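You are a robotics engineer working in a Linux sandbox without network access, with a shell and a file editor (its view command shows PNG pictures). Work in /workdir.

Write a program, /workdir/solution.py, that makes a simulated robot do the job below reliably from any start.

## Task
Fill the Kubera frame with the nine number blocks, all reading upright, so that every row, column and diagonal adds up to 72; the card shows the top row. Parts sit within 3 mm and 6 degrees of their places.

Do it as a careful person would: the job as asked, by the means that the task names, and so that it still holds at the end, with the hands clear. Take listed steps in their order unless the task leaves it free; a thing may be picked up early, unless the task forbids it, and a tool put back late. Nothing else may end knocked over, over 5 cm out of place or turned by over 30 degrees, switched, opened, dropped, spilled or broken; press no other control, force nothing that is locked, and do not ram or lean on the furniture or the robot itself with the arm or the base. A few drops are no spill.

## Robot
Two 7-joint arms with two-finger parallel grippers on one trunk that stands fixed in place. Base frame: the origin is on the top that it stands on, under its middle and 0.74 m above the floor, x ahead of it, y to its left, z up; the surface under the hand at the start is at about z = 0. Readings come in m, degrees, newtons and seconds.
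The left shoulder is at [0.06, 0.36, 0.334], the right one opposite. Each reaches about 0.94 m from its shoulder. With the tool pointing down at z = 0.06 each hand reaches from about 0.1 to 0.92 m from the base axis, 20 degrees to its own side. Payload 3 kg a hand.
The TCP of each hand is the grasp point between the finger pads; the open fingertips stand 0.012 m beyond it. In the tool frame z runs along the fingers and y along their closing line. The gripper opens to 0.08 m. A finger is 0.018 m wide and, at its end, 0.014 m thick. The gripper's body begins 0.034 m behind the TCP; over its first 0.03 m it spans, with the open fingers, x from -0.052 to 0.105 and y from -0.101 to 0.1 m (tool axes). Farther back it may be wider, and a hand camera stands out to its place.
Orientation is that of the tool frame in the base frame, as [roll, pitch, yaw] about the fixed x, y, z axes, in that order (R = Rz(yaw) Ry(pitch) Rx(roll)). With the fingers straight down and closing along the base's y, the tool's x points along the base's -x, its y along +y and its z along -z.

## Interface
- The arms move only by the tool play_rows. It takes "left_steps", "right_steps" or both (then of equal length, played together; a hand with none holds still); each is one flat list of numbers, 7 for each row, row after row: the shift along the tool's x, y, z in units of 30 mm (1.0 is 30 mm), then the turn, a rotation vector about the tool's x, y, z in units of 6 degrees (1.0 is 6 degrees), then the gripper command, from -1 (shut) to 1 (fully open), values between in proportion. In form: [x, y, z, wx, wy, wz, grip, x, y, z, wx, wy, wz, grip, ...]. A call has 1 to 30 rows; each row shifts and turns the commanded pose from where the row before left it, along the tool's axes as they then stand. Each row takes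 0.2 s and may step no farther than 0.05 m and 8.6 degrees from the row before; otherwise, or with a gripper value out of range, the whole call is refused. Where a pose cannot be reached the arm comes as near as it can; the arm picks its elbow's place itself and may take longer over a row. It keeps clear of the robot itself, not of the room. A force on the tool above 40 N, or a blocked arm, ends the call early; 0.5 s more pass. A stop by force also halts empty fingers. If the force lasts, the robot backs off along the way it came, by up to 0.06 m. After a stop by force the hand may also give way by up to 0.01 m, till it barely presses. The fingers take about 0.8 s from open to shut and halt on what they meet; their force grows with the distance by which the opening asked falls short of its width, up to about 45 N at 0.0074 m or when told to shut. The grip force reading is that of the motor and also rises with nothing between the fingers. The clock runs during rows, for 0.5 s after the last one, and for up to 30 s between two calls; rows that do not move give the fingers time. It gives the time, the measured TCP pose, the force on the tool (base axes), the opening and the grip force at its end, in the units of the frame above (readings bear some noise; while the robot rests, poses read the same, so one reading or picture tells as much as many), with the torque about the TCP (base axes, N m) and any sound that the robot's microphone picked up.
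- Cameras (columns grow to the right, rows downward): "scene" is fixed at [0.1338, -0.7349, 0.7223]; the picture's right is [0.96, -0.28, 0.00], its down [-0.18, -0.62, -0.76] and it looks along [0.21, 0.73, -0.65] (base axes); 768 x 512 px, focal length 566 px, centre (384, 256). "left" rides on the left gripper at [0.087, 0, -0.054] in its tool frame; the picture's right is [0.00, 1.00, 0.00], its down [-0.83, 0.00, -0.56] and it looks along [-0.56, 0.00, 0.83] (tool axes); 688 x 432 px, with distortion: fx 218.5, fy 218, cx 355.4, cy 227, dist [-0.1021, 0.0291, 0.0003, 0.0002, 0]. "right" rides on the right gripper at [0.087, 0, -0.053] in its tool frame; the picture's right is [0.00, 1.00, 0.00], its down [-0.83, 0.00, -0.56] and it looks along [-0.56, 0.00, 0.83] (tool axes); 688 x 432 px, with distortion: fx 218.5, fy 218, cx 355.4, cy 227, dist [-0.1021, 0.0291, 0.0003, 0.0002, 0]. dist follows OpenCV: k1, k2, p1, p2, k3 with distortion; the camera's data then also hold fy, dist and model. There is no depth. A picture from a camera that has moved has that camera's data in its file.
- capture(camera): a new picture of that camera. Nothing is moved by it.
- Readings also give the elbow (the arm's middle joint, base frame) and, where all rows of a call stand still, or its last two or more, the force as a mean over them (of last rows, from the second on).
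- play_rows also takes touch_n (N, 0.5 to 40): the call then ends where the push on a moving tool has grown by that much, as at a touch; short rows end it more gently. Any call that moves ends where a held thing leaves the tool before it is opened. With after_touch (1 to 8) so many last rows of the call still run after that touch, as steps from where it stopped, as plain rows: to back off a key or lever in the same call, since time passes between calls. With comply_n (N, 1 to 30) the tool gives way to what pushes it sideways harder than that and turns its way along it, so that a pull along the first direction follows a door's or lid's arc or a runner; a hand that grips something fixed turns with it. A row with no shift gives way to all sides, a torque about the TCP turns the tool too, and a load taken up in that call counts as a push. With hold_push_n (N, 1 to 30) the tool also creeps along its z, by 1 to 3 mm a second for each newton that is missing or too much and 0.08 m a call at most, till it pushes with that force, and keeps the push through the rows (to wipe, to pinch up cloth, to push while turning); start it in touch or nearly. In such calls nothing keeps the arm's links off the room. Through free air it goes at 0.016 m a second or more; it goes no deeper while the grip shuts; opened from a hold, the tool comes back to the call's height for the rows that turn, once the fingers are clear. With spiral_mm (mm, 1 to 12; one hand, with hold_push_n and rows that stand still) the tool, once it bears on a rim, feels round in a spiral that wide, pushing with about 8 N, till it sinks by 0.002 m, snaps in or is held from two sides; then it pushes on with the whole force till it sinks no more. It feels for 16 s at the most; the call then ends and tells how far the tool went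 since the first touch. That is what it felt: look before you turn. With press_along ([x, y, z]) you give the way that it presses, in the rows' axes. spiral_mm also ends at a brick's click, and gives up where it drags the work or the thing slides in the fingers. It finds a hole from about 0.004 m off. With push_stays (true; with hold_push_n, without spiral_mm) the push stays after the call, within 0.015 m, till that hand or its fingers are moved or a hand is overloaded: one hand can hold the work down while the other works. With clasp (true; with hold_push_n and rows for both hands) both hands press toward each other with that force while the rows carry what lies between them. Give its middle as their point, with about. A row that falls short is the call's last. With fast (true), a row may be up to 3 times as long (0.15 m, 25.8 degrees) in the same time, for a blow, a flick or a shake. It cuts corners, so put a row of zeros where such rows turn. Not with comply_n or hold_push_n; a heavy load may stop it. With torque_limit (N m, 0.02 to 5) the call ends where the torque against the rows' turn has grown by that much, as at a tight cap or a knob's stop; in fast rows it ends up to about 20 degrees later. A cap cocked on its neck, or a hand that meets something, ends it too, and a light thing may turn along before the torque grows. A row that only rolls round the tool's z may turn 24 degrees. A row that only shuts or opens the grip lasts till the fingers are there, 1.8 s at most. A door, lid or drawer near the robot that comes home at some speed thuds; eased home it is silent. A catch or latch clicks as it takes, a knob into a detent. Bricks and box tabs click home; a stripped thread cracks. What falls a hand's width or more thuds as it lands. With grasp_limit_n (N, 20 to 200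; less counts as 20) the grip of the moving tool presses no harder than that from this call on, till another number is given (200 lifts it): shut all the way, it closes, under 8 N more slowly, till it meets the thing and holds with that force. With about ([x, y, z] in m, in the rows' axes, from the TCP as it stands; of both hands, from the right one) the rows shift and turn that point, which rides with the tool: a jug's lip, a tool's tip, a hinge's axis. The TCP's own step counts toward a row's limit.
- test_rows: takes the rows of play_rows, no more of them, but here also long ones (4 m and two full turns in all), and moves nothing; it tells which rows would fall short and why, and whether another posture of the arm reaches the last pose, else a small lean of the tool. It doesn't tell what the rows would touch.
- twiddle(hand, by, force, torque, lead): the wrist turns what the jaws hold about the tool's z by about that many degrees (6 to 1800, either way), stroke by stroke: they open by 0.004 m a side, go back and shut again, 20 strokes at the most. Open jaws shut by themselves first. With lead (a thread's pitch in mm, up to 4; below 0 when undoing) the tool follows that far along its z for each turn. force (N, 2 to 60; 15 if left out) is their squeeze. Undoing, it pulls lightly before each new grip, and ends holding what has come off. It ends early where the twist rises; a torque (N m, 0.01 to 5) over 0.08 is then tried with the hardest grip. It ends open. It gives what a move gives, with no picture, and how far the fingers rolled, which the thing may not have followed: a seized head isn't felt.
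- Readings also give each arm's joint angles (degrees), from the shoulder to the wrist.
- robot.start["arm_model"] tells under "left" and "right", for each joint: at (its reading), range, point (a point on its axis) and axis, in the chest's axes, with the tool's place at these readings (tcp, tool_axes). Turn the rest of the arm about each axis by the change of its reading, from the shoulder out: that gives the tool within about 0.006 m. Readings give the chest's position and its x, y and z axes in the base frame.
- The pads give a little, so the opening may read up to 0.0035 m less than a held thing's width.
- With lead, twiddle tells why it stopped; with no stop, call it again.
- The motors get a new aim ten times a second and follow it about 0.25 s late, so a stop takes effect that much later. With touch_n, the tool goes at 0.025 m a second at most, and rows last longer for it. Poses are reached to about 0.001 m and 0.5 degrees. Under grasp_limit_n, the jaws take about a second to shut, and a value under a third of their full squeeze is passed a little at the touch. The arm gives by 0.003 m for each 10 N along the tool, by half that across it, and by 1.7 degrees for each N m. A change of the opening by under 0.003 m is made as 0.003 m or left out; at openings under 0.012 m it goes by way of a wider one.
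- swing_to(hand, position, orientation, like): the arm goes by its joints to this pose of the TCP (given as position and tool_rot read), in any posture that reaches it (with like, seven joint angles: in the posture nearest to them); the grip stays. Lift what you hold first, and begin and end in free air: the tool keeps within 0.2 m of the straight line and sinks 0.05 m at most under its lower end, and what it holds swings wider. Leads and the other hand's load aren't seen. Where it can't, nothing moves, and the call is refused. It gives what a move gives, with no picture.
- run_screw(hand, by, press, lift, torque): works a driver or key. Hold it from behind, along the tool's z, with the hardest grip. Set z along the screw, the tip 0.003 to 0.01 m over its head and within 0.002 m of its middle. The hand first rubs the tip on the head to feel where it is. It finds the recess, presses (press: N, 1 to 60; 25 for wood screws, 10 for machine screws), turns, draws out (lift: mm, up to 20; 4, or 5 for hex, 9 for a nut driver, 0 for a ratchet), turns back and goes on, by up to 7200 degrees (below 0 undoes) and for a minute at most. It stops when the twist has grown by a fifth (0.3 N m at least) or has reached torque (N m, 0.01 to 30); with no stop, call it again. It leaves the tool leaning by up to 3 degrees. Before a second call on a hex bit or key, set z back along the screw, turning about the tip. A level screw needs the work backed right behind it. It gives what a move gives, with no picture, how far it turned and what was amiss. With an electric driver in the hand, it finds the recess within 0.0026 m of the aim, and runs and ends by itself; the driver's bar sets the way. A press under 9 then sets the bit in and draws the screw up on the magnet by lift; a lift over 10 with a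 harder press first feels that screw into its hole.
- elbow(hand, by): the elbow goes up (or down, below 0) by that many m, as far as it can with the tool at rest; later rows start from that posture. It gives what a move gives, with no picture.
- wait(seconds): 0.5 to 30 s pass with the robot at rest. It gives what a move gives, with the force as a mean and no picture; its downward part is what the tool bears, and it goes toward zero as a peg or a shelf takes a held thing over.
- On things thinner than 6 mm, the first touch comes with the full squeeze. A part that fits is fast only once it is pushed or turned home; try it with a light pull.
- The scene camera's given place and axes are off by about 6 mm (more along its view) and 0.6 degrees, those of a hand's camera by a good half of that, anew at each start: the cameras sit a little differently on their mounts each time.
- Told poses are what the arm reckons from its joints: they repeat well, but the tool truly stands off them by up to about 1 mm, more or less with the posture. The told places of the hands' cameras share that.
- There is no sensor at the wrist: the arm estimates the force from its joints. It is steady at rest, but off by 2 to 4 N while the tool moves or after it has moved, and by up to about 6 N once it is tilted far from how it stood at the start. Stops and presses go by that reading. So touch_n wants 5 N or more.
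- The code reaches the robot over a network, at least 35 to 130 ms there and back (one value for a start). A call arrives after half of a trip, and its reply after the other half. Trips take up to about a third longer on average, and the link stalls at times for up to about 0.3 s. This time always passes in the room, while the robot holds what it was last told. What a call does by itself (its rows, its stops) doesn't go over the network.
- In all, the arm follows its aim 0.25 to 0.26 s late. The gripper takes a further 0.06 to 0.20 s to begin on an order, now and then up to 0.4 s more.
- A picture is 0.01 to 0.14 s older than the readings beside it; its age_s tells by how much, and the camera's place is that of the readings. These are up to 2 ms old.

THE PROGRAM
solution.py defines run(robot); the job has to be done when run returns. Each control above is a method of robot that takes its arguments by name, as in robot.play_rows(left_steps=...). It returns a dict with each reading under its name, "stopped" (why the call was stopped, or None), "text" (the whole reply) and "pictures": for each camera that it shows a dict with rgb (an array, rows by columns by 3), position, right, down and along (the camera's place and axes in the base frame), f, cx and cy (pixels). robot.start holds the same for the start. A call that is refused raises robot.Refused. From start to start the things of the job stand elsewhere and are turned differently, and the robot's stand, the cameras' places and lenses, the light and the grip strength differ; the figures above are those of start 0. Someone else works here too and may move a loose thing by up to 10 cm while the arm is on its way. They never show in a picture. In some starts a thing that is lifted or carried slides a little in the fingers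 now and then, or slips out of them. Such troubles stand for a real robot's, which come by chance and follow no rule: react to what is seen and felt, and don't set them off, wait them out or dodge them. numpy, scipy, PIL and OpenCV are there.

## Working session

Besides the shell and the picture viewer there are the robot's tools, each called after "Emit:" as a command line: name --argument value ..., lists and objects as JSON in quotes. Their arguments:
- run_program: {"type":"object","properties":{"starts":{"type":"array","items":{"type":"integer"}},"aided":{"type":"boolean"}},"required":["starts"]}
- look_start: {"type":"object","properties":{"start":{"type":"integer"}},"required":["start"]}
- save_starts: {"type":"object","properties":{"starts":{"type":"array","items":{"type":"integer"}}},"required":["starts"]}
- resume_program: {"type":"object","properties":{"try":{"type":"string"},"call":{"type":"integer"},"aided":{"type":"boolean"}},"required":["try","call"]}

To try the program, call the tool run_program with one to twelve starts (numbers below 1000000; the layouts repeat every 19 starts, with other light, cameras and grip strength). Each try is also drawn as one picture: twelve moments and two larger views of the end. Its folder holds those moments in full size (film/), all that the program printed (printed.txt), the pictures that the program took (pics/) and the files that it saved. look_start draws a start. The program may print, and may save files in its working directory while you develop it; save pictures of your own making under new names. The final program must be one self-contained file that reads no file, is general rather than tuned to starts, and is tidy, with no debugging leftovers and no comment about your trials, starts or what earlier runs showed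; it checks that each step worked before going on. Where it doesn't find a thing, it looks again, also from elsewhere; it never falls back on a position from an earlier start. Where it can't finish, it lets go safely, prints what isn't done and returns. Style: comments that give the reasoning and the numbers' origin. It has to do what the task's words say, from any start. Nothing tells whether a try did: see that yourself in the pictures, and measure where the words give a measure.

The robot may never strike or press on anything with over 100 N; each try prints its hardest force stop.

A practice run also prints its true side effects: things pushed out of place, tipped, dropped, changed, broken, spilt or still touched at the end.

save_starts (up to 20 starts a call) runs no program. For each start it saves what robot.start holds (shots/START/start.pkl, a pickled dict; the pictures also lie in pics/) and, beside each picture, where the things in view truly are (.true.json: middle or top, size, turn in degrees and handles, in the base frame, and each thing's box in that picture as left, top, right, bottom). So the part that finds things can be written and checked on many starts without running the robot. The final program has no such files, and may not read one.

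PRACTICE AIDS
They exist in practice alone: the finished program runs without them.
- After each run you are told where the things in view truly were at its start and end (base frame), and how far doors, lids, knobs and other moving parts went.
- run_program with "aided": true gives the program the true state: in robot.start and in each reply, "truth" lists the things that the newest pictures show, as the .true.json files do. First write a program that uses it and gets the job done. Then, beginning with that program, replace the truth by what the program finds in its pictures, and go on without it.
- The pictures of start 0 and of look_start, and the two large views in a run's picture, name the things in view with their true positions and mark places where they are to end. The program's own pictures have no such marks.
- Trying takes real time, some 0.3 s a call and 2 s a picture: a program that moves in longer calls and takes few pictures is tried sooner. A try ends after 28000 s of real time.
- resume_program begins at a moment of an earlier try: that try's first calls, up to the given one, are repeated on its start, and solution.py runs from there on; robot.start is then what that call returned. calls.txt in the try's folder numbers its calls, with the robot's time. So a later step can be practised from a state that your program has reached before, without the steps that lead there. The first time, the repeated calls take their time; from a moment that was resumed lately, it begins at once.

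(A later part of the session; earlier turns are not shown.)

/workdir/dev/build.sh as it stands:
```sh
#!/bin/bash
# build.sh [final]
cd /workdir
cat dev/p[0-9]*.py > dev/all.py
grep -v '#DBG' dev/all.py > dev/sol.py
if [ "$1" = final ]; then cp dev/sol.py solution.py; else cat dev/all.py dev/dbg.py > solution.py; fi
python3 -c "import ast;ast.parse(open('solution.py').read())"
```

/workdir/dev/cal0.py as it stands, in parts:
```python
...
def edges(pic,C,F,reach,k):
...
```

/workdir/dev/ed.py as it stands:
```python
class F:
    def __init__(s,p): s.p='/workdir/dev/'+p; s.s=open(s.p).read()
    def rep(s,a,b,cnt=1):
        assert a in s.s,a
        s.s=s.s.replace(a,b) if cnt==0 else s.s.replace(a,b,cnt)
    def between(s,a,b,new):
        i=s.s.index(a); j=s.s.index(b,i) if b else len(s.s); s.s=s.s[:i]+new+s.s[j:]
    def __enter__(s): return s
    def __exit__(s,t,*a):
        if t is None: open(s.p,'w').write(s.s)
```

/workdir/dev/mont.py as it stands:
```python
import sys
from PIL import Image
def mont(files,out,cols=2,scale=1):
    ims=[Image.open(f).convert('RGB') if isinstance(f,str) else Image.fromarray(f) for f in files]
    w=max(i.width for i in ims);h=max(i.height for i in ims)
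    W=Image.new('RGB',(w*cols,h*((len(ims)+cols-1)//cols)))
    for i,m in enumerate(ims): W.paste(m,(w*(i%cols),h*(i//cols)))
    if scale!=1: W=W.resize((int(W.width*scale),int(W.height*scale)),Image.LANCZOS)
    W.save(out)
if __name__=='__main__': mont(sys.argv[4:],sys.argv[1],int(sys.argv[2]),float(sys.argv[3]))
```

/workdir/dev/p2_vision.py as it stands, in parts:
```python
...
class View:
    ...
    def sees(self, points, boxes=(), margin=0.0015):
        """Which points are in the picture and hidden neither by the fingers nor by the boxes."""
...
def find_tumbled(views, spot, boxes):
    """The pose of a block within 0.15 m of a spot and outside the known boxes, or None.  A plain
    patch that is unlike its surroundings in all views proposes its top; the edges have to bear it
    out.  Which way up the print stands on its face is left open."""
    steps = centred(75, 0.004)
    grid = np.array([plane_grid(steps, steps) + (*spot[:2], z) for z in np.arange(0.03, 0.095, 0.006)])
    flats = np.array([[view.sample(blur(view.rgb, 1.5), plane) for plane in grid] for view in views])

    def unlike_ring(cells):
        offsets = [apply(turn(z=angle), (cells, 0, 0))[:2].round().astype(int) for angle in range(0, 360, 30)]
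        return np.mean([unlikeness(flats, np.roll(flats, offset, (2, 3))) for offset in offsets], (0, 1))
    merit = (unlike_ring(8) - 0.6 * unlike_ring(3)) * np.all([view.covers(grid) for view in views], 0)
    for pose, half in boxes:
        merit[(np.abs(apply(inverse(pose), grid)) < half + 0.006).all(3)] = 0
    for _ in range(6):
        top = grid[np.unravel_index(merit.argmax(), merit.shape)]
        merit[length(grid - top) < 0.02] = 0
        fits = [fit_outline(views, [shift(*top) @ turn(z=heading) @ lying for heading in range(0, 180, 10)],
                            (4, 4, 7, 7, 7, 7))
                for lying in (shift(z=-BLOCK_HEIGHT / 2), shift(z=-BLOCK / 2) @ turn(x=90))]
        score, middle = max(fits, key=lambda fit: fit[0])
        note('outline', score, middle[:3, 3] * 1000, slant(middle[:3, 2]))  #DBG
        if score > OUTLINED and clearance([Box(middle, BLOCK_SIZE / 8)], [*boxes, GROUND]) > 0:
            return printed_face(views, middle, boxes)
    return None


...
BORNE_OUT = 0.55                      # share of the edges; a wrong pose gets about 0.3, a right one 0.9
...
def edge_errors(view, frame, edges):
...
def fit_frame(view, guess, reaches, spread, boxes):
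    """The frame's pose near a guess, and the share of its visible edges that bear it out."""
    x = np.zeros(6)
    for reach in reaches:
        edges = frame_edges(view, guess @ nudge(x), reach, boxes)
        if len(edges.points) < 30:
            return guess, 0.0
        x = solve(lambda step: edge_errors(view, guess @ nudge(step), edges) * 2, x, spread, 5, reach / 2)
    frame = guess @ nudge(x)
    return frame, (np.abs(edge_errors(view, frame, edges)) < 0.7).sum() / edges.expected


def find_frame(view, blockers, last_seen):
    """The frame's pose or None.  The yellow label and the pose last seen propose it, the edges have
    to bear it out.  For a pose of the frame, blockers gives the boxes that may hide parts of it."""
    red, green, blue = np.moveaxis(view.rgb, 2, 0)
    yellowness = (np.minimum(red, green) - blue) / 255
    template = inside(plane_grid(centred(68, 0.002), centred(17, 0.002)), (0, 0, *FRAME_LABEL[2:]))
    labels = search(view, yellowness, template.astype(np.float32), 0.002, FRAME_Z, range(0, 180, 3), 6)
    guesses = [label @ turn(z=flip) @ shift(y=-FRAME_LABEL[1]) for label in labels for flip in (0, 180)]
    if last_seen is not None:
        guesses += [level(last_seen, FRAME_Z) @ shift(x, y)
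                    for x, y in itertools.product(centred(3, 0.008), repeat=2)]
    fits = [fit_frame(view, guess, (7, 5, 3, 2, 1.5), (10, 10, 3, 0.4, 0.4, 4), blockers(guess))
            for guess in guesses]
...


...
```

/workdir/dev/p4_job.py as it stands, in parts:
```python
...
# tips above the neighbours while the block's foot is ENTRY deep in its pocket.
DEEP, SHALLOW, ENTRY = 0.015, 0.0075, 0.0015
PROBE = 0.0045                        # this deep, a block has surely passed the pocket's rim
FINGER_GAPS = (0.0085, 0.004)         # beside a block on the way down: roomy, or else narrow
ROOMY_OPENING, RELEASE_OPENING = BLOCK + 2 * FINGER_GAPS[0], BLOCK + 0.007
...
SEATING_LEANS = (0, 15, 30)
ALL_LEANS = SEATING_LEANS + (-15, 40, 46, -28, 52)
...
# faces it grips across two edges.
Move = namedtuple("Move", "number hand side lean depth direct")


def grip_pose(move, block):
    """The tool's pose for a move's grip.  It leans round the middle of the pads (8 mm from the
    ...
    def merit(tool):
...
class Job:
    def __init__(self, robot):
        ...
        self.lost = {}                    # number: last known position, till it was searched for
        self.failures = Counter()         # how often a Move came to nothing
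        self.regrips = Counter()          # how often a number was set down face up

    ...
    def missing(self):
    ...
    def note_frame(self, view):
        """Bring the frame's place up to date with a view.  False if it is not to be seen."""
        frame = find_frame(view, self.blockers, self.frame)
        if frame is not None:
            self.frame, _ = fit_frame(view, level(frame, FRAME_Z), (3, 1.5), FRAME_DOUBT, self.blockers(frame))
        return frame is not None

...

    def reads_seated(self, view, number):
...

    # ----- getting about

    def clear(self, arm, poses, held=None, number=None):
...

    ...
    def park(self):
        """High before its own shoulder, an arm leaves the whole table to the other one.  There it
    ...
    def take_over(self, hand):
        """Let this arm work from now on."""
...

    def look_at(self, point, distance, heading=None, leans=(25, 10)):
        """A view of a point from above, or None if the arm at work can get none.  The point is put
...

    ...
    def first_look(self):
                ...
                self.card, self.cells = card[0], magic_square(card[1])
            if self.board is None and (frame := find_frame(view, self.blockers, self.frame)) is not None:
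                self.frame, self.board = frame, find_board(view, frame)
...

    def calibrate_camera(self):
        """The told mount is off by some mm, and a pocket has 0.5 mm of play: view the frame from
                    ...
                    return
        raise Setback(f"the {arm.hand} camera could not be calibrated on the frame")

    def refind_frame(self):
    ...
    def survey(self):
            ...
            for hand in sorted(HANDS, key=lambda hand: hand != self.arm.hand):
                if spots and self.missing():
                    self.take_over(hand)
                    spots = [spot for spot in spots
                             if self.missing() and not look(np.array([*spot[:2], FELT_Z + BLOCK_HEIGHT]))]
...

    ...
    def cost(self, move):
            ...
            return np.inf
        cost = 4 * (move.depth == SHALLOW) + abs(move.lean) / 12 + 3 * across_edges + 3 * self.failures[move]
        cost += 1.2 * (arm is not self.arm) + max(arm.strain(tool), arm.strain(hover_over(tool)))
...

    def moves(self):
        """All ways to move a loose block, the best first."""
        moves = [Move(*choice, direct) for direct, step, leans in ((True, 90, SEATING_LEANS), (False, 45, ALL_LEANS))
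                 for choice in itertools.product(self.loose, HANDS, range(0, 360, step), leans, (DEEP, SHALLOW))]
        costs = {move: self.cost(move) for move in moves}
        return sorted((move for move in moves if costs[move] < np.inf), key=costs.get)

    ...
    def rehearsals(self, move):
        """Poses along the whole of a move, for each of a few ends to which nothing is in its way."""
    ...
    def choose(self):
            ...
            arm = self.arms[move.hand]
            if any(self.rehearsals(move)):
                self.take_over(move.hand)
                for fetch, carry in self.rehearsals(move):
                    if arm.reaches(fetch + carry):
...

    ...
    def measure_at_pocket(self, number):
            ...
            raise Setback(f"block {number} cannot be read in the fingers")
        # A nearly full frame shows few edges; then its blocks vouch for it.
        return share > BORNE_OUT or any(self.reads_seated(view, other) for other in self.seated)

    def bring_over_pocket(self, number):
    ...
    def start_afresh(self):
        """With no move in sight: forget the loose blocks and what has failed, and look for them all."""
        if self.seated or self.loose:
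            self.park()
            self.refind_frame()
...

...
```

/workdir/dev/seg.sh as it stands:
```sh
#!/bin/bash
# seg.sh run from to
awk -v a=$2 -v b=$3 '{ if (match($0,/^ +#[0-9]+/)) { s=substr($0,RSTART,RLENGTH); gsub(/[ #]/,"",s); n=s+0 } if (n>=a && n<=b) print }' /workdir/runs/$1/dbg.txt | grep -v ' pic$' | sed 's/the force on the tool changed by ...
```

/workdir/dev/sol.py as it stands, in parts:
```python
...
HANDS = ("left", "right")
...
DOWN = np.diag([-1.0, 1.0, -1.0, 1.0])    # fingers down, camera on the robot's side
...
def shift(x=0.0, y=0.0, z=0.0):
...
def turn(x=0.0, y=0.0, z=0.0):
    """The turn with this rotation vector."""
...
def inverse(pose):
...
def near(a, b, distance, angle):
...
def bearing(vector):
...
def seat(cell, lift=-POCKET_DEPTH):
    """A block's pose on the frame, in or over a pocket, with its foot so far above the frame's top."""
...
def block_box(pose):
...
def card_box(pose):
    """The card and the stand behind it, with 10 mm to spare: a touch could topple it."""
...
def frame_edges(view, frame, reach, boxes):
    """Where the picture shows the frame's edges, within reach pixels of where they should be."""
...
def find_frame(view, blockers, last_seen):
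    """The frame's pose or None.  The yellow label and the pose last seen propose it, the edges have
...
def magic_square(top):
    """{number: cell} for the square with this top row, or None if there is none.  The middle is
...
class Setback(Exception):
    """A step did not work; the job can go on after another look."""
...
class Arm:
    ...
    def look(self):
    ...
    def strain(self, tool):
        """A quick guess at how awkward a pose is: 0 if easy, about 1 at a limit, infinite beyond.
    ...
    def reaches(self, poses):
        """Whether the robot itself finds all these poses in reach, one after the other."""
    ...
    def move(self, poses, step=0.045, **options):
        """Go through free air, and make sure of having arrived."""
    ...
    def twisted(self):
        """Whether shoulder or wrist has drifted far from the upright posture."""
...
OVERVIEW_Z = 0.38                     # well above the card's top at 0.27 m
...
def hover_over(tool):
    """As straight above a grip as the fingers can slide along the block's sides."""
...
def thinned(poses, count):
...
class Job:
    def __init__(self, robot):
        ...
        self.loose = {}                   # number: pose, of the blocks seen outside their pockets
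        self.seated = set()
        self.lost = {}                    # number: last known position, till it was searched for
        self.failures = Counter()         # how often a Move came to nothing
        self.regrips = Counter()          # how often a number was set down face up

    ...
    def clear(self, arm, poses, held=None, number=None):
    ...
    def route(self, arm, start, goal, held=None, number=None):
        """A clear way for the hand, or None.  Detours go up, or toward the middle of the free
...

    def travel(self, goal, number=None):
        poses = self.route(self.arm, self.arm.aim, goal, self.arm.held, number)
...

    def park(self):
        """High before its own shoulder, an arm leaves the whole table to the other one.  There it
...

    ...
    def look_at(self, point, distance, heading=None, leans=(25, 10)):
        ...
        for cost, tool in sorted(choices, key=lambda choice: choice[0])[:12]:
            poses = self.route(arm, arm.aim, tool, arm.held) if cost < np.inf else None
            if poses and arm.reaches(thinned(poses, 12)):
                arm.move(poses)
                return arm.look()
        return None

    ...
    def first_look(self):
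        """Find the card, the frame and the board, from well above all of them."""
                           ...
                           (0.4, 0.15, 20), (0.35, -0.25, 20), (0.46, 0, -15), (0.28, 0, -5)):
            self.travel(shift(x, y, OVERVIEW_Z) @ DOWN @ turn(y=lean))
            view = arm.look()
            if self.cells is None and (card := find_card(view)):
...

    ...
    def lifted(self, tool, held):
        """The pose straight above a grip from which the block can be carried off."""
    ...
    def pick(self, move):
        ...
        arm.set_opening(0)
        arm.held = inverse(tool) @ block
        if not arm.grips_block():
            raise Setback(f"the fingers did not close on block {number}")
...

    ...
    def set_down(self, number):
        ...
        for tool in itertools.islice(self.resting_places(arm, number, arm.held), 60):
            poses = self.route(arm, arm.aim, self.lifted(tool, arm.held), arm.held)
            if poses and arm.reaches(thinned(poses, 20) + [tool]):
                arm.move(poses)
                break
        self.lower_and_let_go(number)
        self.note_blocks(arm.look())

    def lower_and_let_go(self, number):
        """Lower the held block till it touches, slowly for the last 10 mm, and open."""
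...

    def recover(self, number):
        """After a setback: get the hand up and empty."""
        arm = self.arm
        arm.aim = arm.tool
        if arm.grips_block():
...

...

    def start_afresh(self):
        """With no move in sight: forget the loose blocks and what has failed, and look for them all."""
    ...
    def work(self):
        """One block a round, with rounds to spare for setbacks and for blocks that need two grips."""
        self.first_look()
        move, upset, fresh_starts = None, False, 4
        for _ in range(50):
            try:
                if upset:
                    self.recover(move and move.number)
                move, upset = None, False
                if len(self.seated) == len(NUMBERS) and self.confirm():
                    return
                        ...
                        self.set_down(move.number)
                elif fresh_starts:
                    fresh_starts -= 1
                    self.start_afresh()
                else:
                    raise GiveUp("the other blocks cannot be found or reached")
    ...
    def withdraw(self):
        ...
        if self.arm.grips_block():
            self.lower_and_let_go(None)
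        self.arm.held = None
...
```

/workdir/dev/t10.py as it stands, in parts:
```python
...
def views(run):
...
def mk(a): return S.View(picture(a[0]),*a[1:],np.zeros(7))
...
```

```bash
cd /workdir/dev; grep -h '^  outline' ../runs/01[0-6]*/dbg.txt | awk '$2>0.68{print $2}' | sort -n | tr '\n' ' '; echo; bash seg.sh 016_start226 586 606 | grep -v 'head pan' | head -40; python3 show.py 016_start226:594 016_start226:597 016_start226:601 016_start226:618
```

```text
0.684 0.690 0.695 0.710 0.710 0.710 0.717 0.718 0.738 0.744 0.759 0.761 0.776 0.780 0.785 0.787 0.791 0.791 0.813 0.817 0.823 0.825 0.830 0.831 0.834 0.836 0.837 0.837 0.838 0.842 0.842 0.842 0.843 0.844 0.844 0.845 0.847 0.847 0.848 0.852 0.854 0.857 0.857 0.858 0.861 0.865 0.865 0.874 0.875 0.875 0.876 0.881 0.881 0.882 0.884 0.885 0.889 0.891 0.892 0.892 0.893 0.893 0.899 0.899 0.900 0.900 0.902 0.902 0.902 0.903 0.903 0.904 0.908 0.915 0.918 0.934 0.935 0.937 0.941 0.941 0.942 0.944 0.949 0.949 0.949 0.954 0.954 0.955 0.956 0.960 0.961 0.961 0.961 0.961 0.966 0.973 0.976 0.981 0.986 0.991 0.993 
#587  r t 1071.700 [0.3339, -0.6252, 0.1938] 0.080 [-1.0, -0.4, 0.6] [1, -6, -39, 144, -21, 62, -24]
blocks missing [24]
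#590  r t 1077.300 [0.306, -0.4418, 0.1742] 0.080 [0.5, -0.2, -1.8] [0, -26, -31, 168, 3, 55, 37]
#593  r t 1081.000 [0.3249, -0.3661, 0.1741] 0.080 [-0.6, -0.3, 1.4] [24, -21, -19, 164, -22, 61, -14]
#596  r t 1082.200 [0.3188, -0.3596, 0.1739] 0.080 [-1.7, 0.2, 0.7] [25, -24, -18, 166, -25, 60, -19]
blocks 25S:0.99,e1 26S:0.99,e1 missing [24]
blocks 21S:0.99,e1 22S:0.98,e2 23S:0.98,e2 26S:0.99,e1 28S:0.99,e2 missing [24]
blocks 21S:0.99,e1 23S:0.98,e1 25S:0.99,e0 28S:0.99,e1 missing [24]
outline 0.456 [143.21 -406.17 37.64] 35.110
outline 0.456 [141.74 -373.13 28.86] 95.286
outline 0.466 [165.04 -268.86 -33.58] 99.536
outline 0.787 [419.15 -327.35 61.75] 57.257
MOVE Move(number=24, hand='right', side=270, lean=0, depth=0.015, direct=False)
#599  r t 1096.800 [0.4206, -0.3349, 0.1287] 0.080 [-0.5, -0.7, 0.0] [29, -7, -27, 163, 8, 24, -14]
#600  r t 1098.000 [0.4201, -0.3344, 0.1285] 0.058 [-0.5, -1.2, 0.0] [29, -7, -27, 163, 8, 24, -13]
blocks 20S:0.99,e2 25S:0.99,e1 missing []
hover outline 0.720 [3.58 8.57 0.00]
#602  r t 1101.500 [0.4201, -0.3344, 0.1285] 0.058 [-0.5, -1.2, 0.0] [29, -7, -27, 163, 8, 24, -13]
#603  r t 1104.900 [0.4229, -0.32, 0.0737] 0.058 [1.5, -0.7, 1.4] [32, 7, -21, 160, 35, 16, -31]
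#604  r t 1106.500 [0.4227, -0.32, 0.0736] 0.000 [1.4, -0.6, 1.4] [32, 7, -21, 160, 35, 16, -31]
SETBACK the fingers did not close on block 24
#605  r t 1107.900 [0.4233, -0.3238, 0.1096] 0.000 [2.3, -0.3, -1.1] [32, -2, -26, 162, 16, 20, -17]
#606  r t 1109.500 [0.4233, -0.3236, 0.1095] 0.080 [2.2, -0.2, -1.1] [32, -2, -26, 162, 16, 20, -17]
```

View /tmp/m.png

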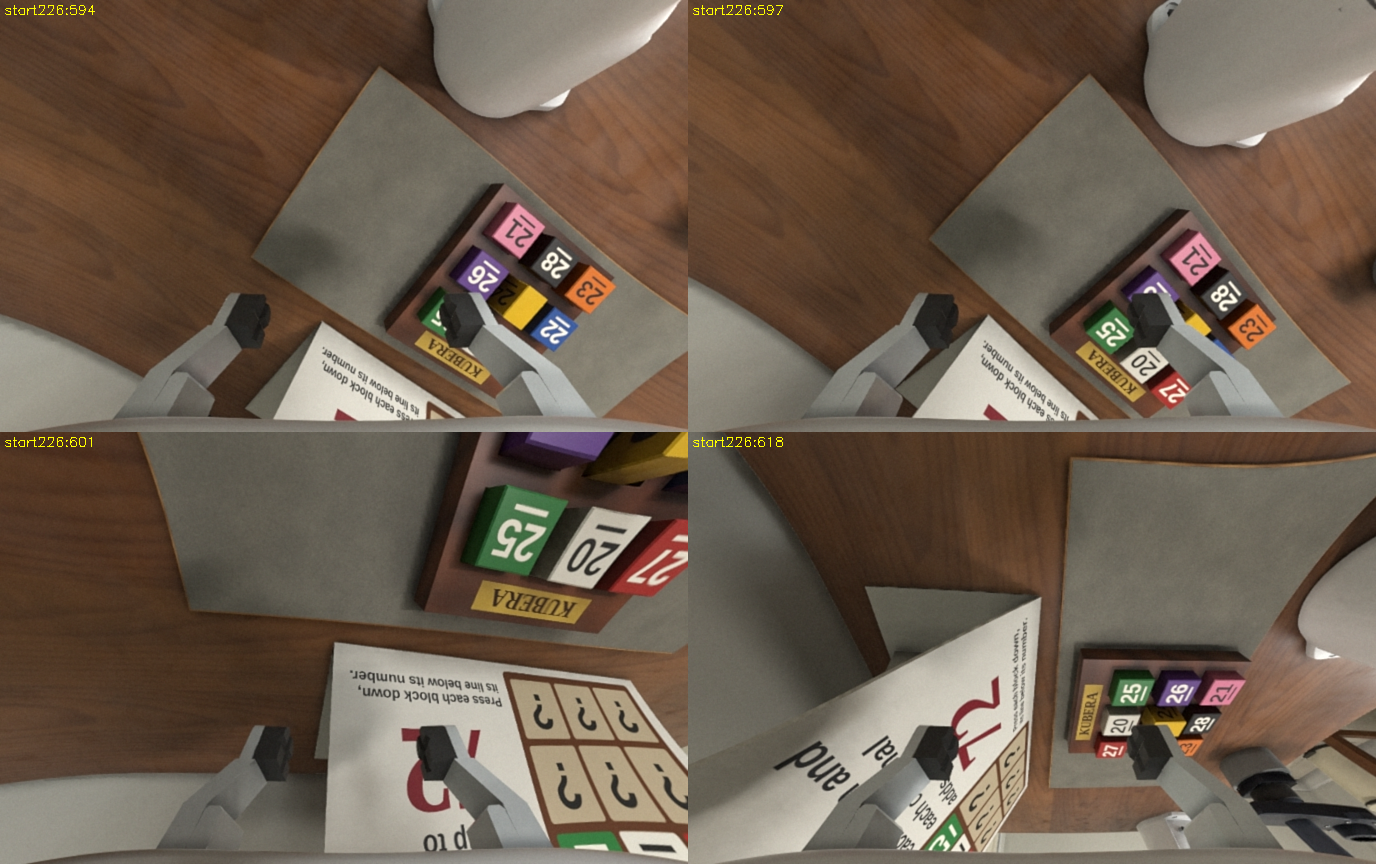

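```bash
cd /workdir/dev; cat > /tmp/e.py <<'EOF'
from ed import F
with F('p2_vision.py') as f:
    f.rep("""    for pose, half in boxes:
        merit[(np.abs""","""    merit[np.sum([view.sees(grid) for view in views], 0) < 2] = 0        # a fingertip is no block
    for pose, half in boxes:
        merit[(np.abs""")
with F('p4_job.py') as f:
    f.rep("""DEEP, SHALLOW, ENTRY = 0.015, 0.0075, 0.0015
""","""DEEP, SHALLOW, ENTRY = 0.015, 0.0075, 0.0015
NIP = 0.003                           # the last resort, for a block stuck askew between seated ones
""")
    f.rep("cost = 4 * (move.depth == SHALLOW) + abs(move.lean) / 12 + 3 * across_edges + 3 * self.failures[move]",
          "cost = {DEEP: 0, SHALLOW: 4, NIP: 30}[move.depth] + abs(move.lean) / 12 + 3 * across_edges + 3 * self.failures[move]")
    f.between("        moves = [Move(*choice, direct) for direct","        costs = {move","""        moves = [Move(*choice) for choices in (DIRECT_GRIPS, OTHER_GRIPS)
                 for choice in itertools.product(self.loose, HANDS, *choices)]
""")
    f.rep("""Move = namedtuple("Move", "number hand side lean depth direct")
""","""Move = namedtuple("Move", "number hand side lean depth direct")
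DIRECT_GRIPS = (range(0, 360, 90), SEATING_LEANS, (DEEP, SHALLOW), [True])
OTHER_GRIPS = (range(0, 360, 45), ALL_LEANS, (DEEP, SHALLOW, NIP), [False])
""")
EOF
python3 /tmp/e.py 2>&1 || PYTHONPATH=. python3 /tmp/e.py; bash build.sh; grep -n "ink > 0.2" p2_vision.py; grep -h '^  ink' ../runs/01[0-6]*/dbg.txt | awk '$2>0.2{print $3}' | sort -n | tr '\n' ' '; sed -n 520,530p ../runs/016_start226/calls.txt | cut -c1-100
```

```text
Traceback (most recent call last):
  File "/tmp/e.py", line 1, in <module>
    from ed import F
ModuleNotFoundError: No module named 'ed'
291:        choices.append((seen.mean() * unit(view.eye - face[:3, 3]) @ face[:3, 2], face if ink > 0.2 else other))
0.017 0.018 0.018 0.019 0.019 0.019 0.020 0.021 0.021 0.028 0.029 0.033 0.034 0.035 0.036 0.044 0.044 0.046 0.047 0.047 0.057 0.058 0.061 0.063 0.063 0.073 0.075 0.075 0.075 0.078 0.079 0.086 0.089 0.090 0.091 0.110 0.114 0.136 0.160 0.161 0.177 0.181 0.185 0.204 0.211 0.288 0.325 0.376 0.407 0.442 0.445 0.464 0.468 0.473 0.476 0.492 0.497 0.511 0.516 0.523 0.543 0.563 0.598 0.626 0.638 0.641 0.669 0.674 0.689 0.691 0.706 0.738 0.749 520 934.6 s capture
521 935.9 s play_rows
522 936.9 s play_rows
523 937.9 s play_rows
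524 938.7 s play_rows
525 940.1 s play_rows
526 940.9 s play_rows
527 942.5 s play_rows
528 942.6 s test_rows
529 944.0 s play_rows
530 944.1 s capture
```

Emit:
resume_program --try "016_start226" --call 527 --aided true

```text
start 226: the program ran to its end; ended at 990 s after 27 calls; force stops 0; side effects: none; picture: runs/017_start226/film.png
truly, at the start (base frame, m): kubera frame middle [0.285, -0.185, 0.021], turned -90.0 degrees; red number block middle [0.285, -0.407, 0.024], turned -6.0 degrees; white number block middle [0.136, 0.009, 0.019], turned 89.0 degrees; green number block middle [0.361, -0.359, 0.024], turned 64.0 degrees; blue number block middle [0.349, 0.035, 0.024], turned 58.0 degrees; yellow number block middle [0.368, -0.425, 0.024], turned -75.0 degrees; purple number block middle [0.271, 0.01, 0.024], turned -109.0 degrees; orange number block middle [0.281, -0.344, 0.024], turned -169.0 degrees; black number block middle [0.263, 0.098, 0.021], turned 80.0 degrees; pink number block middle [0.354, -0.045, 0.024], turned -43.0 degrees; number square card middle [0.545, -0.133, 0.133], turned -93.0 degrees; grey felt board middle [0.285, -0.185, 0.005], turned -90.0 degrees
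truly, at the end (base frame, m): kubera frame middle [0.285, -0.185, 0.021], turned -90.0 degrees; red number block middle [0.33, -0.128, 0.036], turned -90.0 degrees; white number block middle [0.33, -0.185, 0.036], turned -90.0 degrees; green number block middle [0.33, -0.242, 0.036], turned -90.0 degrees; blue number block middle [0.273, -0.128, 0.036], turned -90.0 degrees; yellow number block middle [0.273, -0.189, 0.042], turned -17.0 degrees; purple number block middle [0.273, -0.242, 0.036], turned -90.0 degrees; orange number block middle [0.216, -0.128, 0.036], turned -90.0 degrees; black number block middle [0.216, -0.185, 0.036], turned -90.0 degrees; pink number block middle [0.216, -0.242, 0.036], turned -90.0 degrees
Setback: the left camera could not be calibrated on the frame.
Setback: the left camera could not be calibrated on the frame.
Setback: the left camera could not be calibrated on the frame.
Setback: the left camera could not be calibrated on the frame.
Cannot go on: the other blocks cannot be found or reached.
Not done: blocks [20, 21, 22, 23, 24, 25, 26, 27, 28] are not in their pockets.
```

Emit:
resume_program --try "016_start227" --call 415 --aided true

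```text
start 227: the program ran to its end; ended at 812 s after 79 calls; force stops 0; side effects: none; picture: runs/018_start227/film.png
truly, at the start (base frame, m): kubera frame middle [0.374, -0.074, 0.021], turned 88.0 degrees; red number block middle [0.366, -0.312, 0.024], turned -68.0 degrees; white number block middle [0.253, 0.114, 0.024], turned 133.0 degrees; green number block middle [0.351, -0.246, 0.024], turned -88.0 degrees; blue number block middle [0.417, 0.137, 0.024], turned 82.0 degrees; yellow number block middle [0.209, -0.376, 0.02], turned 133.0 degrees; purple number block middle [0.351, 0.091, 0.024], turned -41.0 degrees; orange number block middle [0.454, -0.312, 0.024], turned -58.0 degrees; black number block middle [0.332, 0.169, 0.024], turned 153.0 degrees; pink number block middle [0.419, 0.06, 0.024], turned -102.0 degrees; number square card middle [0.603, -0.101, 0.133], turned -90.0 degrees
truly, at the end (base frame, m): kubera frame middle [0.374, -0.074, 0.021], turned 88.0 degrees; red number block middle [0.328, -0.129, 0.036], turned 88.0 degrees; white number block middle [0.329, -0.073, 0.036], turned 88.0 degrees; green number block middle [0.331, -0.016, 0.036], turned 88.0 degrees; blue number block middle [0.385, -0.131, 0.036], turned 88.0 degrees; yellow number block middle [0.387, -0.074, 0.036], turned 89.0 degrees; purple number block middle [0.388, -0.017, 0.036], turned 89.0 degrees; orange number block middle [0.442, -0.133, 0.036], turned 88.0 degrees; black number block middle [0.443, -0.075, 0.036], turned 89.0 degrees; pink number block middle [0.445, -0.019, 0.036], turned 89.0 degrees
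The square is complete.
```

```bash
cd /workdir/dev; python3 rep.py 017; python3 rep.py 018
```

```text
017_start226  None [#20 the left camera could not be calibrated on the frame] None [#21 the left camera could not be calibrated on the frame] None [#22 the left camera could not be calibrated on the frame] None [#23 the left camera could not be calibrated on the frame] None => Not done: blocks [20, 21, 22, 23, 24, 25, 26, 27, 28] are not in their
018_start227  None 24ls(relay90) 24ls. => The square is complete.
```

```bash
cd /workdir/dev; bash seg.sh 017_start226 0 30 260
```

```text
#3  l t 944.500 [0.2766, -0.1556, 0.3802] 0.079 [0.2, -1.0, 0.4] [62, 0, 6, 112, 0, 68, 58]
#4  r t 945.400 [0.4215, -0.4397, 0.6597] 0.080 [0.2, -0.2, 1.4] [9, -24, -14, 93, -6, 111, -6]
#6  r t 946.300 [0.4199, -0.4398, 0.6597] 0.080 [0.3, -0.2, 1.1] [9, -25, -14, 93, -6, 111, -6]
#7  r t 947.100 [0.42, -0.4398, 0.6597] 0.080 [0.3, -0.2, 1.1] [9, -25, -14, 93, -6, 111, -6]
#8  l t 948.900 [0.3807, 0.0015, 0.3786] 0.079 [-0.7, 1.1, -0.8] [56, -16, -6, 131, -9, 61, 55]
board 0.07997343 0.015107846
first [444.07 -129.61 -92.98] [269.11 -185.74 -90.01] None True
#10  l t 953.700 [0.3794, -0.0816, 0.3809] 0.079 [-0.6, 1.9, -0.7] [56, 6, -8, 103, 16, 86, 45]
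board 0.11876171 0.10925472
first [444.07 -129.61 -92.98] [272.49 -186.00 -89.83] [282.49 -186.00 90.00] True
MOVE None
#13  l t 958.400 [0.2922, -0.1913, 0.1607] 0.079 [-0.6, 1.5, -2.2] [68, 24, -2, 111, 11, 52, 44]
#16  l t 962.000 [0.263, -0.2042, 0.1608] 0.079 [0.6, 0.5, -0.1] [62, 25, 11, 110, -14, 54, -33]
#19  l t 965.600 [0.2563, -0.1742, 0.1606] 0.079 [-0.1, -0.3, -0.4] [46, 17, 24, 128, -26, 30, -124]
mount left [11.08 -1.81 -16.02 0.27 2.17 -0.25 -0.23] [541.17 -189.61 33.00] 8.844
SETBACK the left camera could not be calibrated on the frame
#21  l t 972.000 [0.2564, -0.1739, 0.1701] 0.079 [0.5, 1.7, -1.2] [45, 16, 25, 128, -24, 31, -125]
MOVE None
SETBACK the left camera could not be calibrated on the frame
#22  l t 975.400 [0.2565, -0.1739, 0.1806] 0.079 [0.1, 0.2, -0.9] [45, 14, 26, 128, -23, 32, -126]
MOVE None
SETBACK the left camera could not be calibrated on the frame
#23  l t 978.900 [0.2565, -0.1738, 0.1903] 0.079 [-0.6, 1.0, -2.0] [44, 13, 26, 128, -22, 33, -127]
MOVE None
SETBACK the left camera could not be calibrated on the frame
#24  l t 982.700 [0.2561, -0.1738, 0.201] 0.079 [-2.8, 0.3, -0.6] [44, 12, 27, 128, -20, 35, -128]
MOVE None
#26  l t 989.200 [0.4224, 0.4399, 0.6594] 0.079 [-2.1, -1.8, -0.4] [-8, -23, -3, 93, -1, 110, -11]
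#27  l t 990.000 [0.4223, 0.4391, 0.6591] 0.079 [-2.0, -2.2, 0.0] [-8, -23, -3, 93, -1, 110, -11]
```

```bash
cd /workdir/dev; cat runlib.py; cat t10.py
```

```text
import pickle, glob, json, re, sys, os
import numpy as np, cv2
sys.path.insert(0,'/workdir/dev')
def records(run):
    out=[]
    with open(run+'/rec.pkl','rb') as f:
        while True:
            try: out.append(pickle.load(f))
            except Exception: break
    return out
def picmap(run,recs=None):
    recs=recs or records(run)
    caps=[r[1] for r in recs if r[0]=='call' and r[2]=='capture']
    files=sorted([p for p in glob.glob(run+'/pics/*.png') if not os.path.basename(p).startswith('000_')],key=lambda p:int(os.path.basename(p).split('_')[0]))
    assert len(files)>=len(caps),(len(files),len(caps))
    return dict(zip(caps,files[-len(caps):] if len(files)>len(caps) else files))
def picture(path):
    j=json.load(open(path[:-4]+'.json')); j['rgb']=cv2.imread(path)[:,:,::-1].copy(); return j
def tool_of(reply,hand):
    from scipy.spatial.transform import Rotation
    T=np.eye(4); T[:3,3]=reply[hand+'_position']; T[:3,:3]=Rotation.from_euler('xyz',reply[hand+'_tool_rot'],degrees=True).as_matrix(); return T
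import sys; sys.path.insert(0,'/workdir/dev')
from runlib import *
import sol as S
def views(run):
    recs=records(run); m=picmap(run,recs); last=None; cams=None
    for r in recs:
        if r[0]=='cams': cams=r[1]
        if r[0]!='call': continue
        if 'left_position' in r[4]: last=r[4]
        if r[2]=='capture' and last and cams:
            h=r[3]['camera']; yield r[1],(m[r[1]],tool_of(last,h),last[h+'_opening'],cams[h]),r[4].get('truth')
def mk(a): return S.View(picture(a[0]),*a[1:],np.zeros(7))
if __name__=='__main__':
    of=S.fit_frame; L=[]
    def ff(*a):
        r=of(*a); L.append((round(float(r[1]),2),*(r[0][:2,3]*1e3).round().astype(int).tolist(),round(S.bearing(r[0][:3,0])))); return r
    S.fit_frame=ff
    for run,sl in (('011_start38',slice(0,8)),('009_start13',slice(-1,None)),('009_start18',slice(-1,None)),('009_start2',slice(-1,None)),('009_start12',slice(-1,None)),('009_start12',slice(0,4))):
        for n,a,tr in list(views('/workdir/runs/'+run))[sl]:
            L.clear(); S.find_frame(mk(a),lambda f:[],S.shift(.3207,-.0857)@S.turn(z=-90)); print(run,n,sorted(L)[::-1][:3])
```

```bash
cd /workdir/dev; cat > t11.py <<'EOF'
from t10 import *
cells=S.magic_square([27,20,25])
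of=S.fit_frame; L=[]
def ff(view,guess,reaches,spread,boxes):
    r=of(view,guess,reaches,spread,boxes); L.append((round(float(r[1]),2),int(S.frame_edges(view,r[0],1.5,boxes).expected),*(r[0][:2,3]*1e3).round().astype(int).tolist(),round(S.bearing(r[0][:3,0])))); return r
S.fit_frame=ff
def first(run):
    l=[l for l in open(run+'/dbg.txt') if l.startswith('  first')][-1]
    c,f=[np.array(x.split(),float) for x in re.findall(r'\[(.*?)\]',l)][:2]
    return S.shift(*c[:2]/1e3)@S.turn(z=c[2])@S.turn(x=60),S.shift(*f[:2]/1e3,S.FRAME_Z)@S.turn(z=f[2])
for run in ['/workdir/runs/017_start226']+sorted(glob.glob('/workdir/runs/01[45]*')):
    card,fr=first(run); V=list(views(run))
    full='017' not in run
    for n,a,tr in V[-1:] if full else V[-3:]:
        L.clear(); S.find_frame(mk(a),lambda f:[S.card_box(card)]+[S.block_box(f@S.seat(c)) for c in S.CELLS if full],fr)
        good=[l for l in L if np.hypot(l[2]-fr[0,3]*1e3,l[3]-fr[1,3]*1e3)<12]; bad=[l for l in L if l not in good]
        print(run[-8:],n,max(good),sorted(bad)[::-1][:2])
EOF
python3 t11.py
```

```text
start226 14 (0.57, 363, 271, -184, -90) [(0.82, 49, 522, -33, 177), (0.7, 61, 514, -32, 177)]
start226 17 (0.64, 366, 274, -183, -90) [(0.3, 348, 275, -144, -91), (0.3, 142, 478, -148, 90)]
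start226 20 (0.64, 380, 275, -187, -90) [(0.94, 35, 565, -102, 86), (0.53, 175, 471, -187, 90)]
start191 288 (0.85, 196, 323, -186, -90) [(0.65, 206, 309, -187, -90), (0.64, 69, 541, -274, 0)]
start193 347 (0.98, 133, 274, -186, -90) [(0.83, 168, 260, -186, -90), (0.59, 140, 254, -183, -89)]
start194 264 (0.99, 164, 358, -77, -90) [(0.55, 110, 555, -76, 90), (0.5, 216, 372, -79, -89)]
start195 315 (0.91, 157, 322, 14, -90) [(0.77, 183, 308, 14, -90), (0.61, 46, 601, 150, 91)]
start196 299 (0.84, 220, 322, -139, -90) [(0.55, 75, 542, -232, 0), (0.42, 146, 518, -140, 90)]
start197 279 (0.9, 169, 274, -85, -90) [(0.78, 156, 259, -86, -90), (0.76, 186, 259, -85, -90)]
start198 299 (0.98, 158, 276, -78, -92) [(0.56, 102, 472, -83, 88), (0.51, 185, 262, -78, -92)]
start200 288 (0.94, 157, 324, -82, -90) [(0.8, 162, 309, -82, -90), (0.55, 162, 309, -91, -90)]
start205 321 (0.96, 223, 225, 3, -89) [(0.62, 207, 211, 2, -88), (0.59, 178, 211, 2, -88)]
start207 330 (0.75, 204, 279, -184, -90) [(0.78, 55, 498, -228, 0), (0.53, 61, 496, -33, -180)]
start190 298 (0.98, 192, 329, -83, -91) [(0.51, 117, 525, -86, 89), (0.3, 79, 554, 8, 178)]
start192 380 (0.89, 197, 314, -189, -90) [(0.59, 44, 533, -95, 179), (0.55, 102, 511, -191, 89)]
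start199 318 (0.95, 176, 317, -126, -90) [(0.51, 116, 513, -127, 90), (0.35, 111, 306, -214, 91)]
start201 296 (0.93, 191, 314, -90, -88) [(0.63, 65, 537, -197, 1), (0.57, 80, 540, -197, 1)]
start202 358 (0.63, 223, 263, -106, -90) [(0.44, 155, 456, -109, 90), (0.43, 91, 361, -116, -90)]
start203 304 (0.89, 191, 321, -184, -90) [(0.55, 99, 517, -183, 90), (0.45, 158, 324, -150, -89)]
start204 302 (0.93, 154, 278, -140, -91) [(0.58, 87, 474, -142, 89), (0.55, 202, 266, -136, -91)]
start206 280 (0.99, 160, 322, 17, -90) [(0.7, 55, 422, 18, -90), (0.68, 84, 518, 18, 90)]
start208 291 (0.92, 190, 388, -72, 88) [(0.32, 181, 191, -67, -91), (0.0, 9, 619, -161, -21)]
```

```bash
cd /workdir/dev; grep -h '^  frame' ../runs/01[45]*/dbg.txt | awk '{s=$(NF-1); e=$NF; printf "%.2f %.2f %d\n", s*e/(e+10), s, e}' | sort -n | awk 'NR<=12 || NR%40==0' | tr '\n' ';'; echo; grep -h '^  frame' ../runs/01[45]*/dbg.txt | awk '{print $NF}' | sort -n | head -20 | tr '\n' ' '
```

```text
0.00 0.00 14;0.00 0.00 22;0.00 0.00 23;0.51 0.62 46;0.55 0.66 50;0.58 0.69 54;0.58 0.71 47;0.62 0.74 49;0.63 0.76 50;0.64 0.76 54;0.65 0.70 123;0.66 0.71 121;0.76 0.83 108;0.81 0.86 166;0.84 0.89 191;0.86 0.92 140;0.88 0.93 177;0.89 0.95 145;0.91 0.94 262;0.92 0.98 173;0.94 1.00 162;
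14 22 23 41 43 43 44 45 45 46 47 48 48 48 49 50 50 51 51 53 
```

```bash
cd /workdir/dev; grep -n "NIP\|a fingertip is no block\|expected + 10\|def take_over\|def vouched" p*.py
```

```text
p2_vision.py:308:    merit[np.sum([view.sees(grid) for view in views], 0) < 2] = 0        # a fingertip is no block
p4_job.py:10:NIP = 0.003                           # the last resort, for a block stuck askew between seated ones
p4_job.py:30:OTHER_GRIPS = (range(0, 360, 45), ALL_LEANS, (DEEP, SHALLOW, NIP), [False])
p4_job.py:203:    def take_over(self, hand):
p4_job.py:369:        cost = {DEEP: 0, SHALLOW: 4, NIP: 30}[move.depth] + abs(move.lean) / 12 + 3 * across_edges + 3 * self.failures[move]
```

```bash
cd /workdir/dev; cat > /tmp/e.py <<'EOF'
from ed import F
with F('p2_vision.py') as f:
    f.rep("""    return frame, (np.abs(edge_errors(view, frame, edges)) < 0.7).sum() / edges.expected
""","""    # A handful of edges can fit by chance, so ten misses are counted in from the outset.
    return frame, (np.abs(edge_errors(view, frame, edges)) < 0.7).sum() / (edges.expected + 10)
""")
    f.rep("def find_frame(view, blockers, last_seen):","def find_frame(view, blockers, last_seen=None):")
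    f.rep("""    if last_seen is not None:
        guesses += [""","""    if last_seen is not None:
        guesses = [guess for guess in guesses if near(guess, last_seen, 0.14, 60)]    # moved by 0.1 m at most
        guesses += [""")
with F('p4_job.py') as f:
    f.rep("(frame := find_frame(view, self.blockers, self.frame)) is not None","(frame := find_frame(view, self.blockers)) is not None")
    f.rep("""        frame = find_frame(view, self.blockers, self.frame)
        if frame is not None:
            self.frame, _ =""","""        frame = self.frame if self.vouched_for(view) else find_frame(view, self.blockers, self.frame)
        if frame is not None:
            self.frame, _ =""")
    f.rep("""        # A nearly full frame shows few edges; then its blocks vouch for it.
        return share > BORNE_OUT or any(self.reads_seated(view, other) for other in self.seated)
""","""        return share > BORNE_OUT or self.vouched_for(view)
""")
    f.rep("""    # ----- getting about
""","""    def vouched_for(self, view):
        \"\"\"A nearly full frame shows few edges, but its blocks tell whether it has stayed in place.\"\"\"
        return any(self.reads_seated(view, number) for number in self.seated)

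    # ----- getting about
""")
    f.between("    def take_over(self, hand):","    def look_at(",'''    def take_over(self, hand):
        """Let this arm work from now on.  False if it cannot, for want of a calibrated camera."""
        if self.failures[hand]:
            return False
        if self.arm.hand != hand or self.arm.twisted():
            self.park()
        self.arm = self.arms[hand]
        if not self.arm.calibrated:
            self.calibrate_camera()
        return self.arm.calibrated

''')
    f.rep("""        raise Setback(f"the {arm.hand} camera could not be calibrated on the frame")
""","""        print(f"The {arm.hand} camera could not be calibrated on the frame.")
        self.failures[arm.hand] += 1
""")
    f.rep("# how often a Move came to nothing","# how often a Move, or calibrating a hand, came to nothing")
    f.rep("""                if spots and self.missing():
                    self.take_over(hand)
""","""                if spots and self.missing() and self.take_over(hand):
""")
    f.rep("""            if any(self.rehearsals(move)):
                self.take_over(move.hand)
""","""            if any(self.rehearsals(move)) and self.take_over(move.hand):
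""")
    f.rep("        if self.seated or self.loose:\n            self.park()","        if self.seated or self.loose or self.failures:\n            self.park()")
EOF
PYTHONPATH=. python3 /tmp/e.py && bash build.sh && echo built
```

```text
built
```

Emit:
resume_program --try "016_start226" --call 527 --aided true

```text
start 226: the program ran to its end; ended at 1305 s after 195 calls; force stops 0; side effects: none; picture: runs/019_start226/film.png
truly, at the start (base frame, m): kubera frame middle [0.285, -0.185, 0.021], turned -90.0 degrees; red number block middle [0.285, -0.407, 0.024], turned -6.0 degrees; white number block middle [0.136, 0.009, 0.019], turned 89.0 degrees; green number block middle [0.361, -0.359, 0.024], turned 64.0 degrees; blue number block middle [0.349, 0.035, 0.024], turned 58.0 degrees; yellow number block middle [0.368, -0.425, 0.024], turned -75.0 degrees; purple number block middle [0.271, 0.01, 0.024], turned -109.0 degrees; orange number block middle [0.281, -0.344, 0.024], turned -169.0 degrees; black number block middle [0.263, 0.098, 0.021], turned 80.0 degrees; pink number block middle [0.354, -0.045, 0.024], turned -43.0 degrees; number square card middle [0.545, -0.133, 0.133], turned -93.0 degrees; grey felt board middle [0.285, -0.185, 0.005], turned -90.0 degrees
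truly, at the end (base frame, m): kubera frame middle [0.285, -0.185, 0.021], turned -90.0 degrees; red number block middle [0.33, -0.128, 0.036], turned -90.0 degrees; white number block middle [0.33, -0.185, 0.036], turned -90.0 degrees; green number block middle [0.33, -0.242, 0.036], turned -90.0 degrees; blue number block middle [0.273, -0.128, 0.036], turned -90.0 degrees; yellow number block middle [0.273, -0.185, 0.036], turned -90.0 degrees; purple number block middle [0.273, -0.242, 0.036], turned -90.0 degrees; orange number block middle [0.216, -0.128, 0.036], turned -90.0 degrees; black number block middle [0.216, -0.185, 0.036], turned -90.0 degrees; pink number block middle [0.216, -0.242, 0.036], turned -90.0 degrees
The square is complete.
```

```bash
cd /workdir/dev; ls ../runs | tail -2; python3 rep.py 019
```

```text
018_start227
019_start226
019_start226  None? 24ls(relay0) 24lL46(relay90) 24ls. => The square is complete.
```

```bash
cd /workdir/dev; grep -q "def try_travel" p4_job.py && echo ALREADY || { cat > /tmp/e.py <<'EOF'
from ed import F
with F('p4_job.py') as f:
    f.between("    def travel(self, goal, number=None):","    def park(self):",'''    def travel(self, goal):
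        poses = self.route(self.arm, self.arm.aim, goal, self.arm.held)
        if poses is None:
            raise Setback("there is no clear way")
        self.arm.move(poses)

    def try_travel(self, goal, *onward):
        """Go to a goal only if the way is clear and it is all in reach, as are the poses to follow."""
        poses = self.route(self.arm, self.arm.aim, goal, self.arm.held)
        if not (poses and self.arm.reaches([*thinned(poses, 16), *onward])):
            return False
        self.arm.move(poses)
        return True

''')
    f.rep("""            poses = self.route(arm, arm.aim, tool, arm.held) if cost < np.inf else None
            if poses and arm.reaches(thinned(poses, 12)):
                arm.move(poses)
                return arm.look()
""","""            if cost < np.inf and self.try_travel(tool):
                return arm.look()
""")
    f.rep("""            self.travel(shift(x, y, OVERVIEW_Z) @ DOWN @ turn(y=lean))
""","""            if not self.try_travel(shift(x, y, OVERVIEW_Z) @ DOWN @ turn(y=lean)):
                continue
""")
    f.rep("""            poses = self.route(arm, arm.aim, self.lifted(tool, arm.held), arm.held)
            if poses and arm.reaches(thinned(poses, 20) + [tool]):
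                arm.move(poses)
                break
""","""            if self.try_travel(self.lifted(tool, arm.held), tool):
                break
""")
    f.rep("""        self.seated = set()
""","""        self.seated = set()
        self.picked = None                # the number gripped last
""")
    f.rep("        arm.held = inverse(tool) @ block\n","        arm.held, self.picked = inverse(tool) @ block, number\n")
    f.rep("""    def recover(self, number):
        \"\"\"After a setback: get the hand up and empty.\"\"\"
        arm = self.arm
""","""    def recover(self):
        \"\"\"After a setback: get the hand up and empty.\"\"\"
        arm, number = self.arm, self.picked
""")
    f.rep("""        self.first_look()
        move, upset, fresh_starts = None, False, 4
        for _ in range(50):
            try:
                if upset:
                    self.recover(move and move.number)
                move, upset = None, False
""","""        upset, searches = False, 4
        for _ in range(50):
            move = None
            try:
                if upset:
                    self.recover()
                    upset = False
                if self.cells is None or self.board is None:
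                    self.first_look()
""")
    f.rep("""                elif fresh_starts:
                    fresh_starts -= 1
                    self.start_afresh()
""","""                elif searches:
                    searches -= 1
                    self.search_afresh()
""")
    f.rep("def start_afresh","def search_afresh")
    f.rep("self.lower_and_let_go(None)","self.lower_and_let_go(self.picked)")
    f.rep("""        cost = {DEEP: 0, SHALLOW: 4, NIP: 30}[move.depth] + abs(move.lean) / 12 + 3 * across_edges + 3 * self.failures[move]
        cost += 1.2 * (arm is not self.arm) + max(arm.strain(tool), arm.strain(hover_over(tool)))
""","""        cost = ({DEEP: 0, SHALLOW: 4, NIP: 30}[move.depth] + abs(move.lean) / 12 + 3 * across_edges
                + 3 * self.failures[move] + 1.2 * (arm is not self.arm)
                + max(arm.strain(tool), arm.strain(hover_over(tool))))
""")
EOF
PYTHONPATH=. python3 /tmp/e.py; }; bash build.sh; awk 'length>110{print FILENAME":"FNR": "$0}' p[0-9]*.py | grep -v '#DBG'
cat > unused.py <<'EOF'
import ast,collections
t=ast.parse(open('/workdir/dev/sol.py').read())
loads=collections.Counter(n.id for n in ast.walk(t) if isinstance(n,ast.Name) and isinstance(n.ctx,ast.Load))
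attrs=collections.Counter(n.attr for n in ast.walk(t) if isinstance(n,ast.Attribute) and isinstance(n.ctx,ast.Load))
for n in ast.walk(t):
    if isinstance(n,(ast.FunctionDef,ast.ClassDef)) and not loads[n.name] and not attrs[n.name] and n.name not in('run','__init__'): print('unused def',n.name)
    if isinstance(n,ast.Attribute) and isinstance(n.ctx,ast.Store) and not attrs[n.attr]: print('unused attr',n.attr)
    if isinstance(n,ast.Name) and isinstance(n.ctx,ast.Store) and not loads[n.id] and n.id!='_': print('unused name',n.id)
    if isinstance(n,ast.alias) and not loads[n.asname or n.name]: print('unused import',n.name)
    if isinstance(n,ast.FunctionDef):
        l={m.id for m in ast.walk(n) if isinstance(m,ast.Name) and isinstance(m.ctx,ast.Load)}
        for a in n.args.args:
            if a.arg not in l and a.arg!='self': print('unused arg',n.name,a.arg)
        for m in ast.walk(n):
            if isinstance(m,ast.Name) and isinstance(m.ctx,ast.Store) and m.id not in l and m.id!='_': print('unused local',n.name,m.id)
import builtins
defined={n.id for n in ast.walk(t) if isinstance(n,ast.Name) and isinstance(n.ctx,ast.Store)}|{n.name for n in ast.walk(t) if isinstance(n,(ast.FunctionDef,ast.ClassDef,ast.ExceptHandler))}|{n.arg for n in ast.walk(t) if isinstance(n,ast.arg)}|{n.asname or n.name for n in ast.walk(t) if isinstance(n,ast.alias)}|set(dir(builtins))
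print('undefined',set(loads)-defined)
EOF
python3 unused.py
```

```text
p2_vision.py:263:     sides = [pick_pixels(image, side.reshape(len(middles), -1, 2)) for side in (pixels - across, pixels + across)]
p2_vision.py:276:         scattered[:, :3, :3] = Rotation.from_rotvec(steps[:, 3:], degrees=True).as_matrix() @ scattered[:, :3, :3]
p2_vision.py:291:         choices.append((seen.mean() * unit(view.eye - face[:3, 3]) @ face[:3, 2], face if ink > 0.2 else other))
p3_arm.py:28:         self.tool[:3, :3] = Rotation.from_euler("xyz", reply[self.hand + "_tool_rot"], degrees=True).as_matrix()
p3_arm.py:69:         forearm = slant(unit(wrist)) + np.degrees(np.arccos((span**2 + 0.393**2 - 0.327**2) / (2 * span * 0.393)))
p4_job.py:68:     return [poses[index] for index in np.unique(np.linspace(len(poses) - 1, 0, count, False).round().astype(int))]
p4_job.py:120:             self.frame, _ = fit_frame(view, level(frame, FRAME_Z), (3, 1.5), FRAME_DOUBT, self.blockers(frame))
p4_job.py:140:             elif known is None or length(reading.pose[:3, 3] - view.eye) < 0.2 or not near(known, reading.pose, 0.015, 12):
p4_job.py:351:         if clearance([block_box(self.place_of(number, lift)) for lift in (0, CARRY)], self.block_boxes(number)) > 0.002:
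p4_job.py:390:             return np.inf if posture is None else cost + 20 * (min(1, block[2, 2] + 1) - (posture @ held)[2, 2])
p4_job.py:484:         frame, share = fit_frame(view, level(self.frame, FRAME_Z), (5, 3, 1.5), FRAME_DOUBT, self.blockers(self.frame))
unused attr force
undefined set()
```

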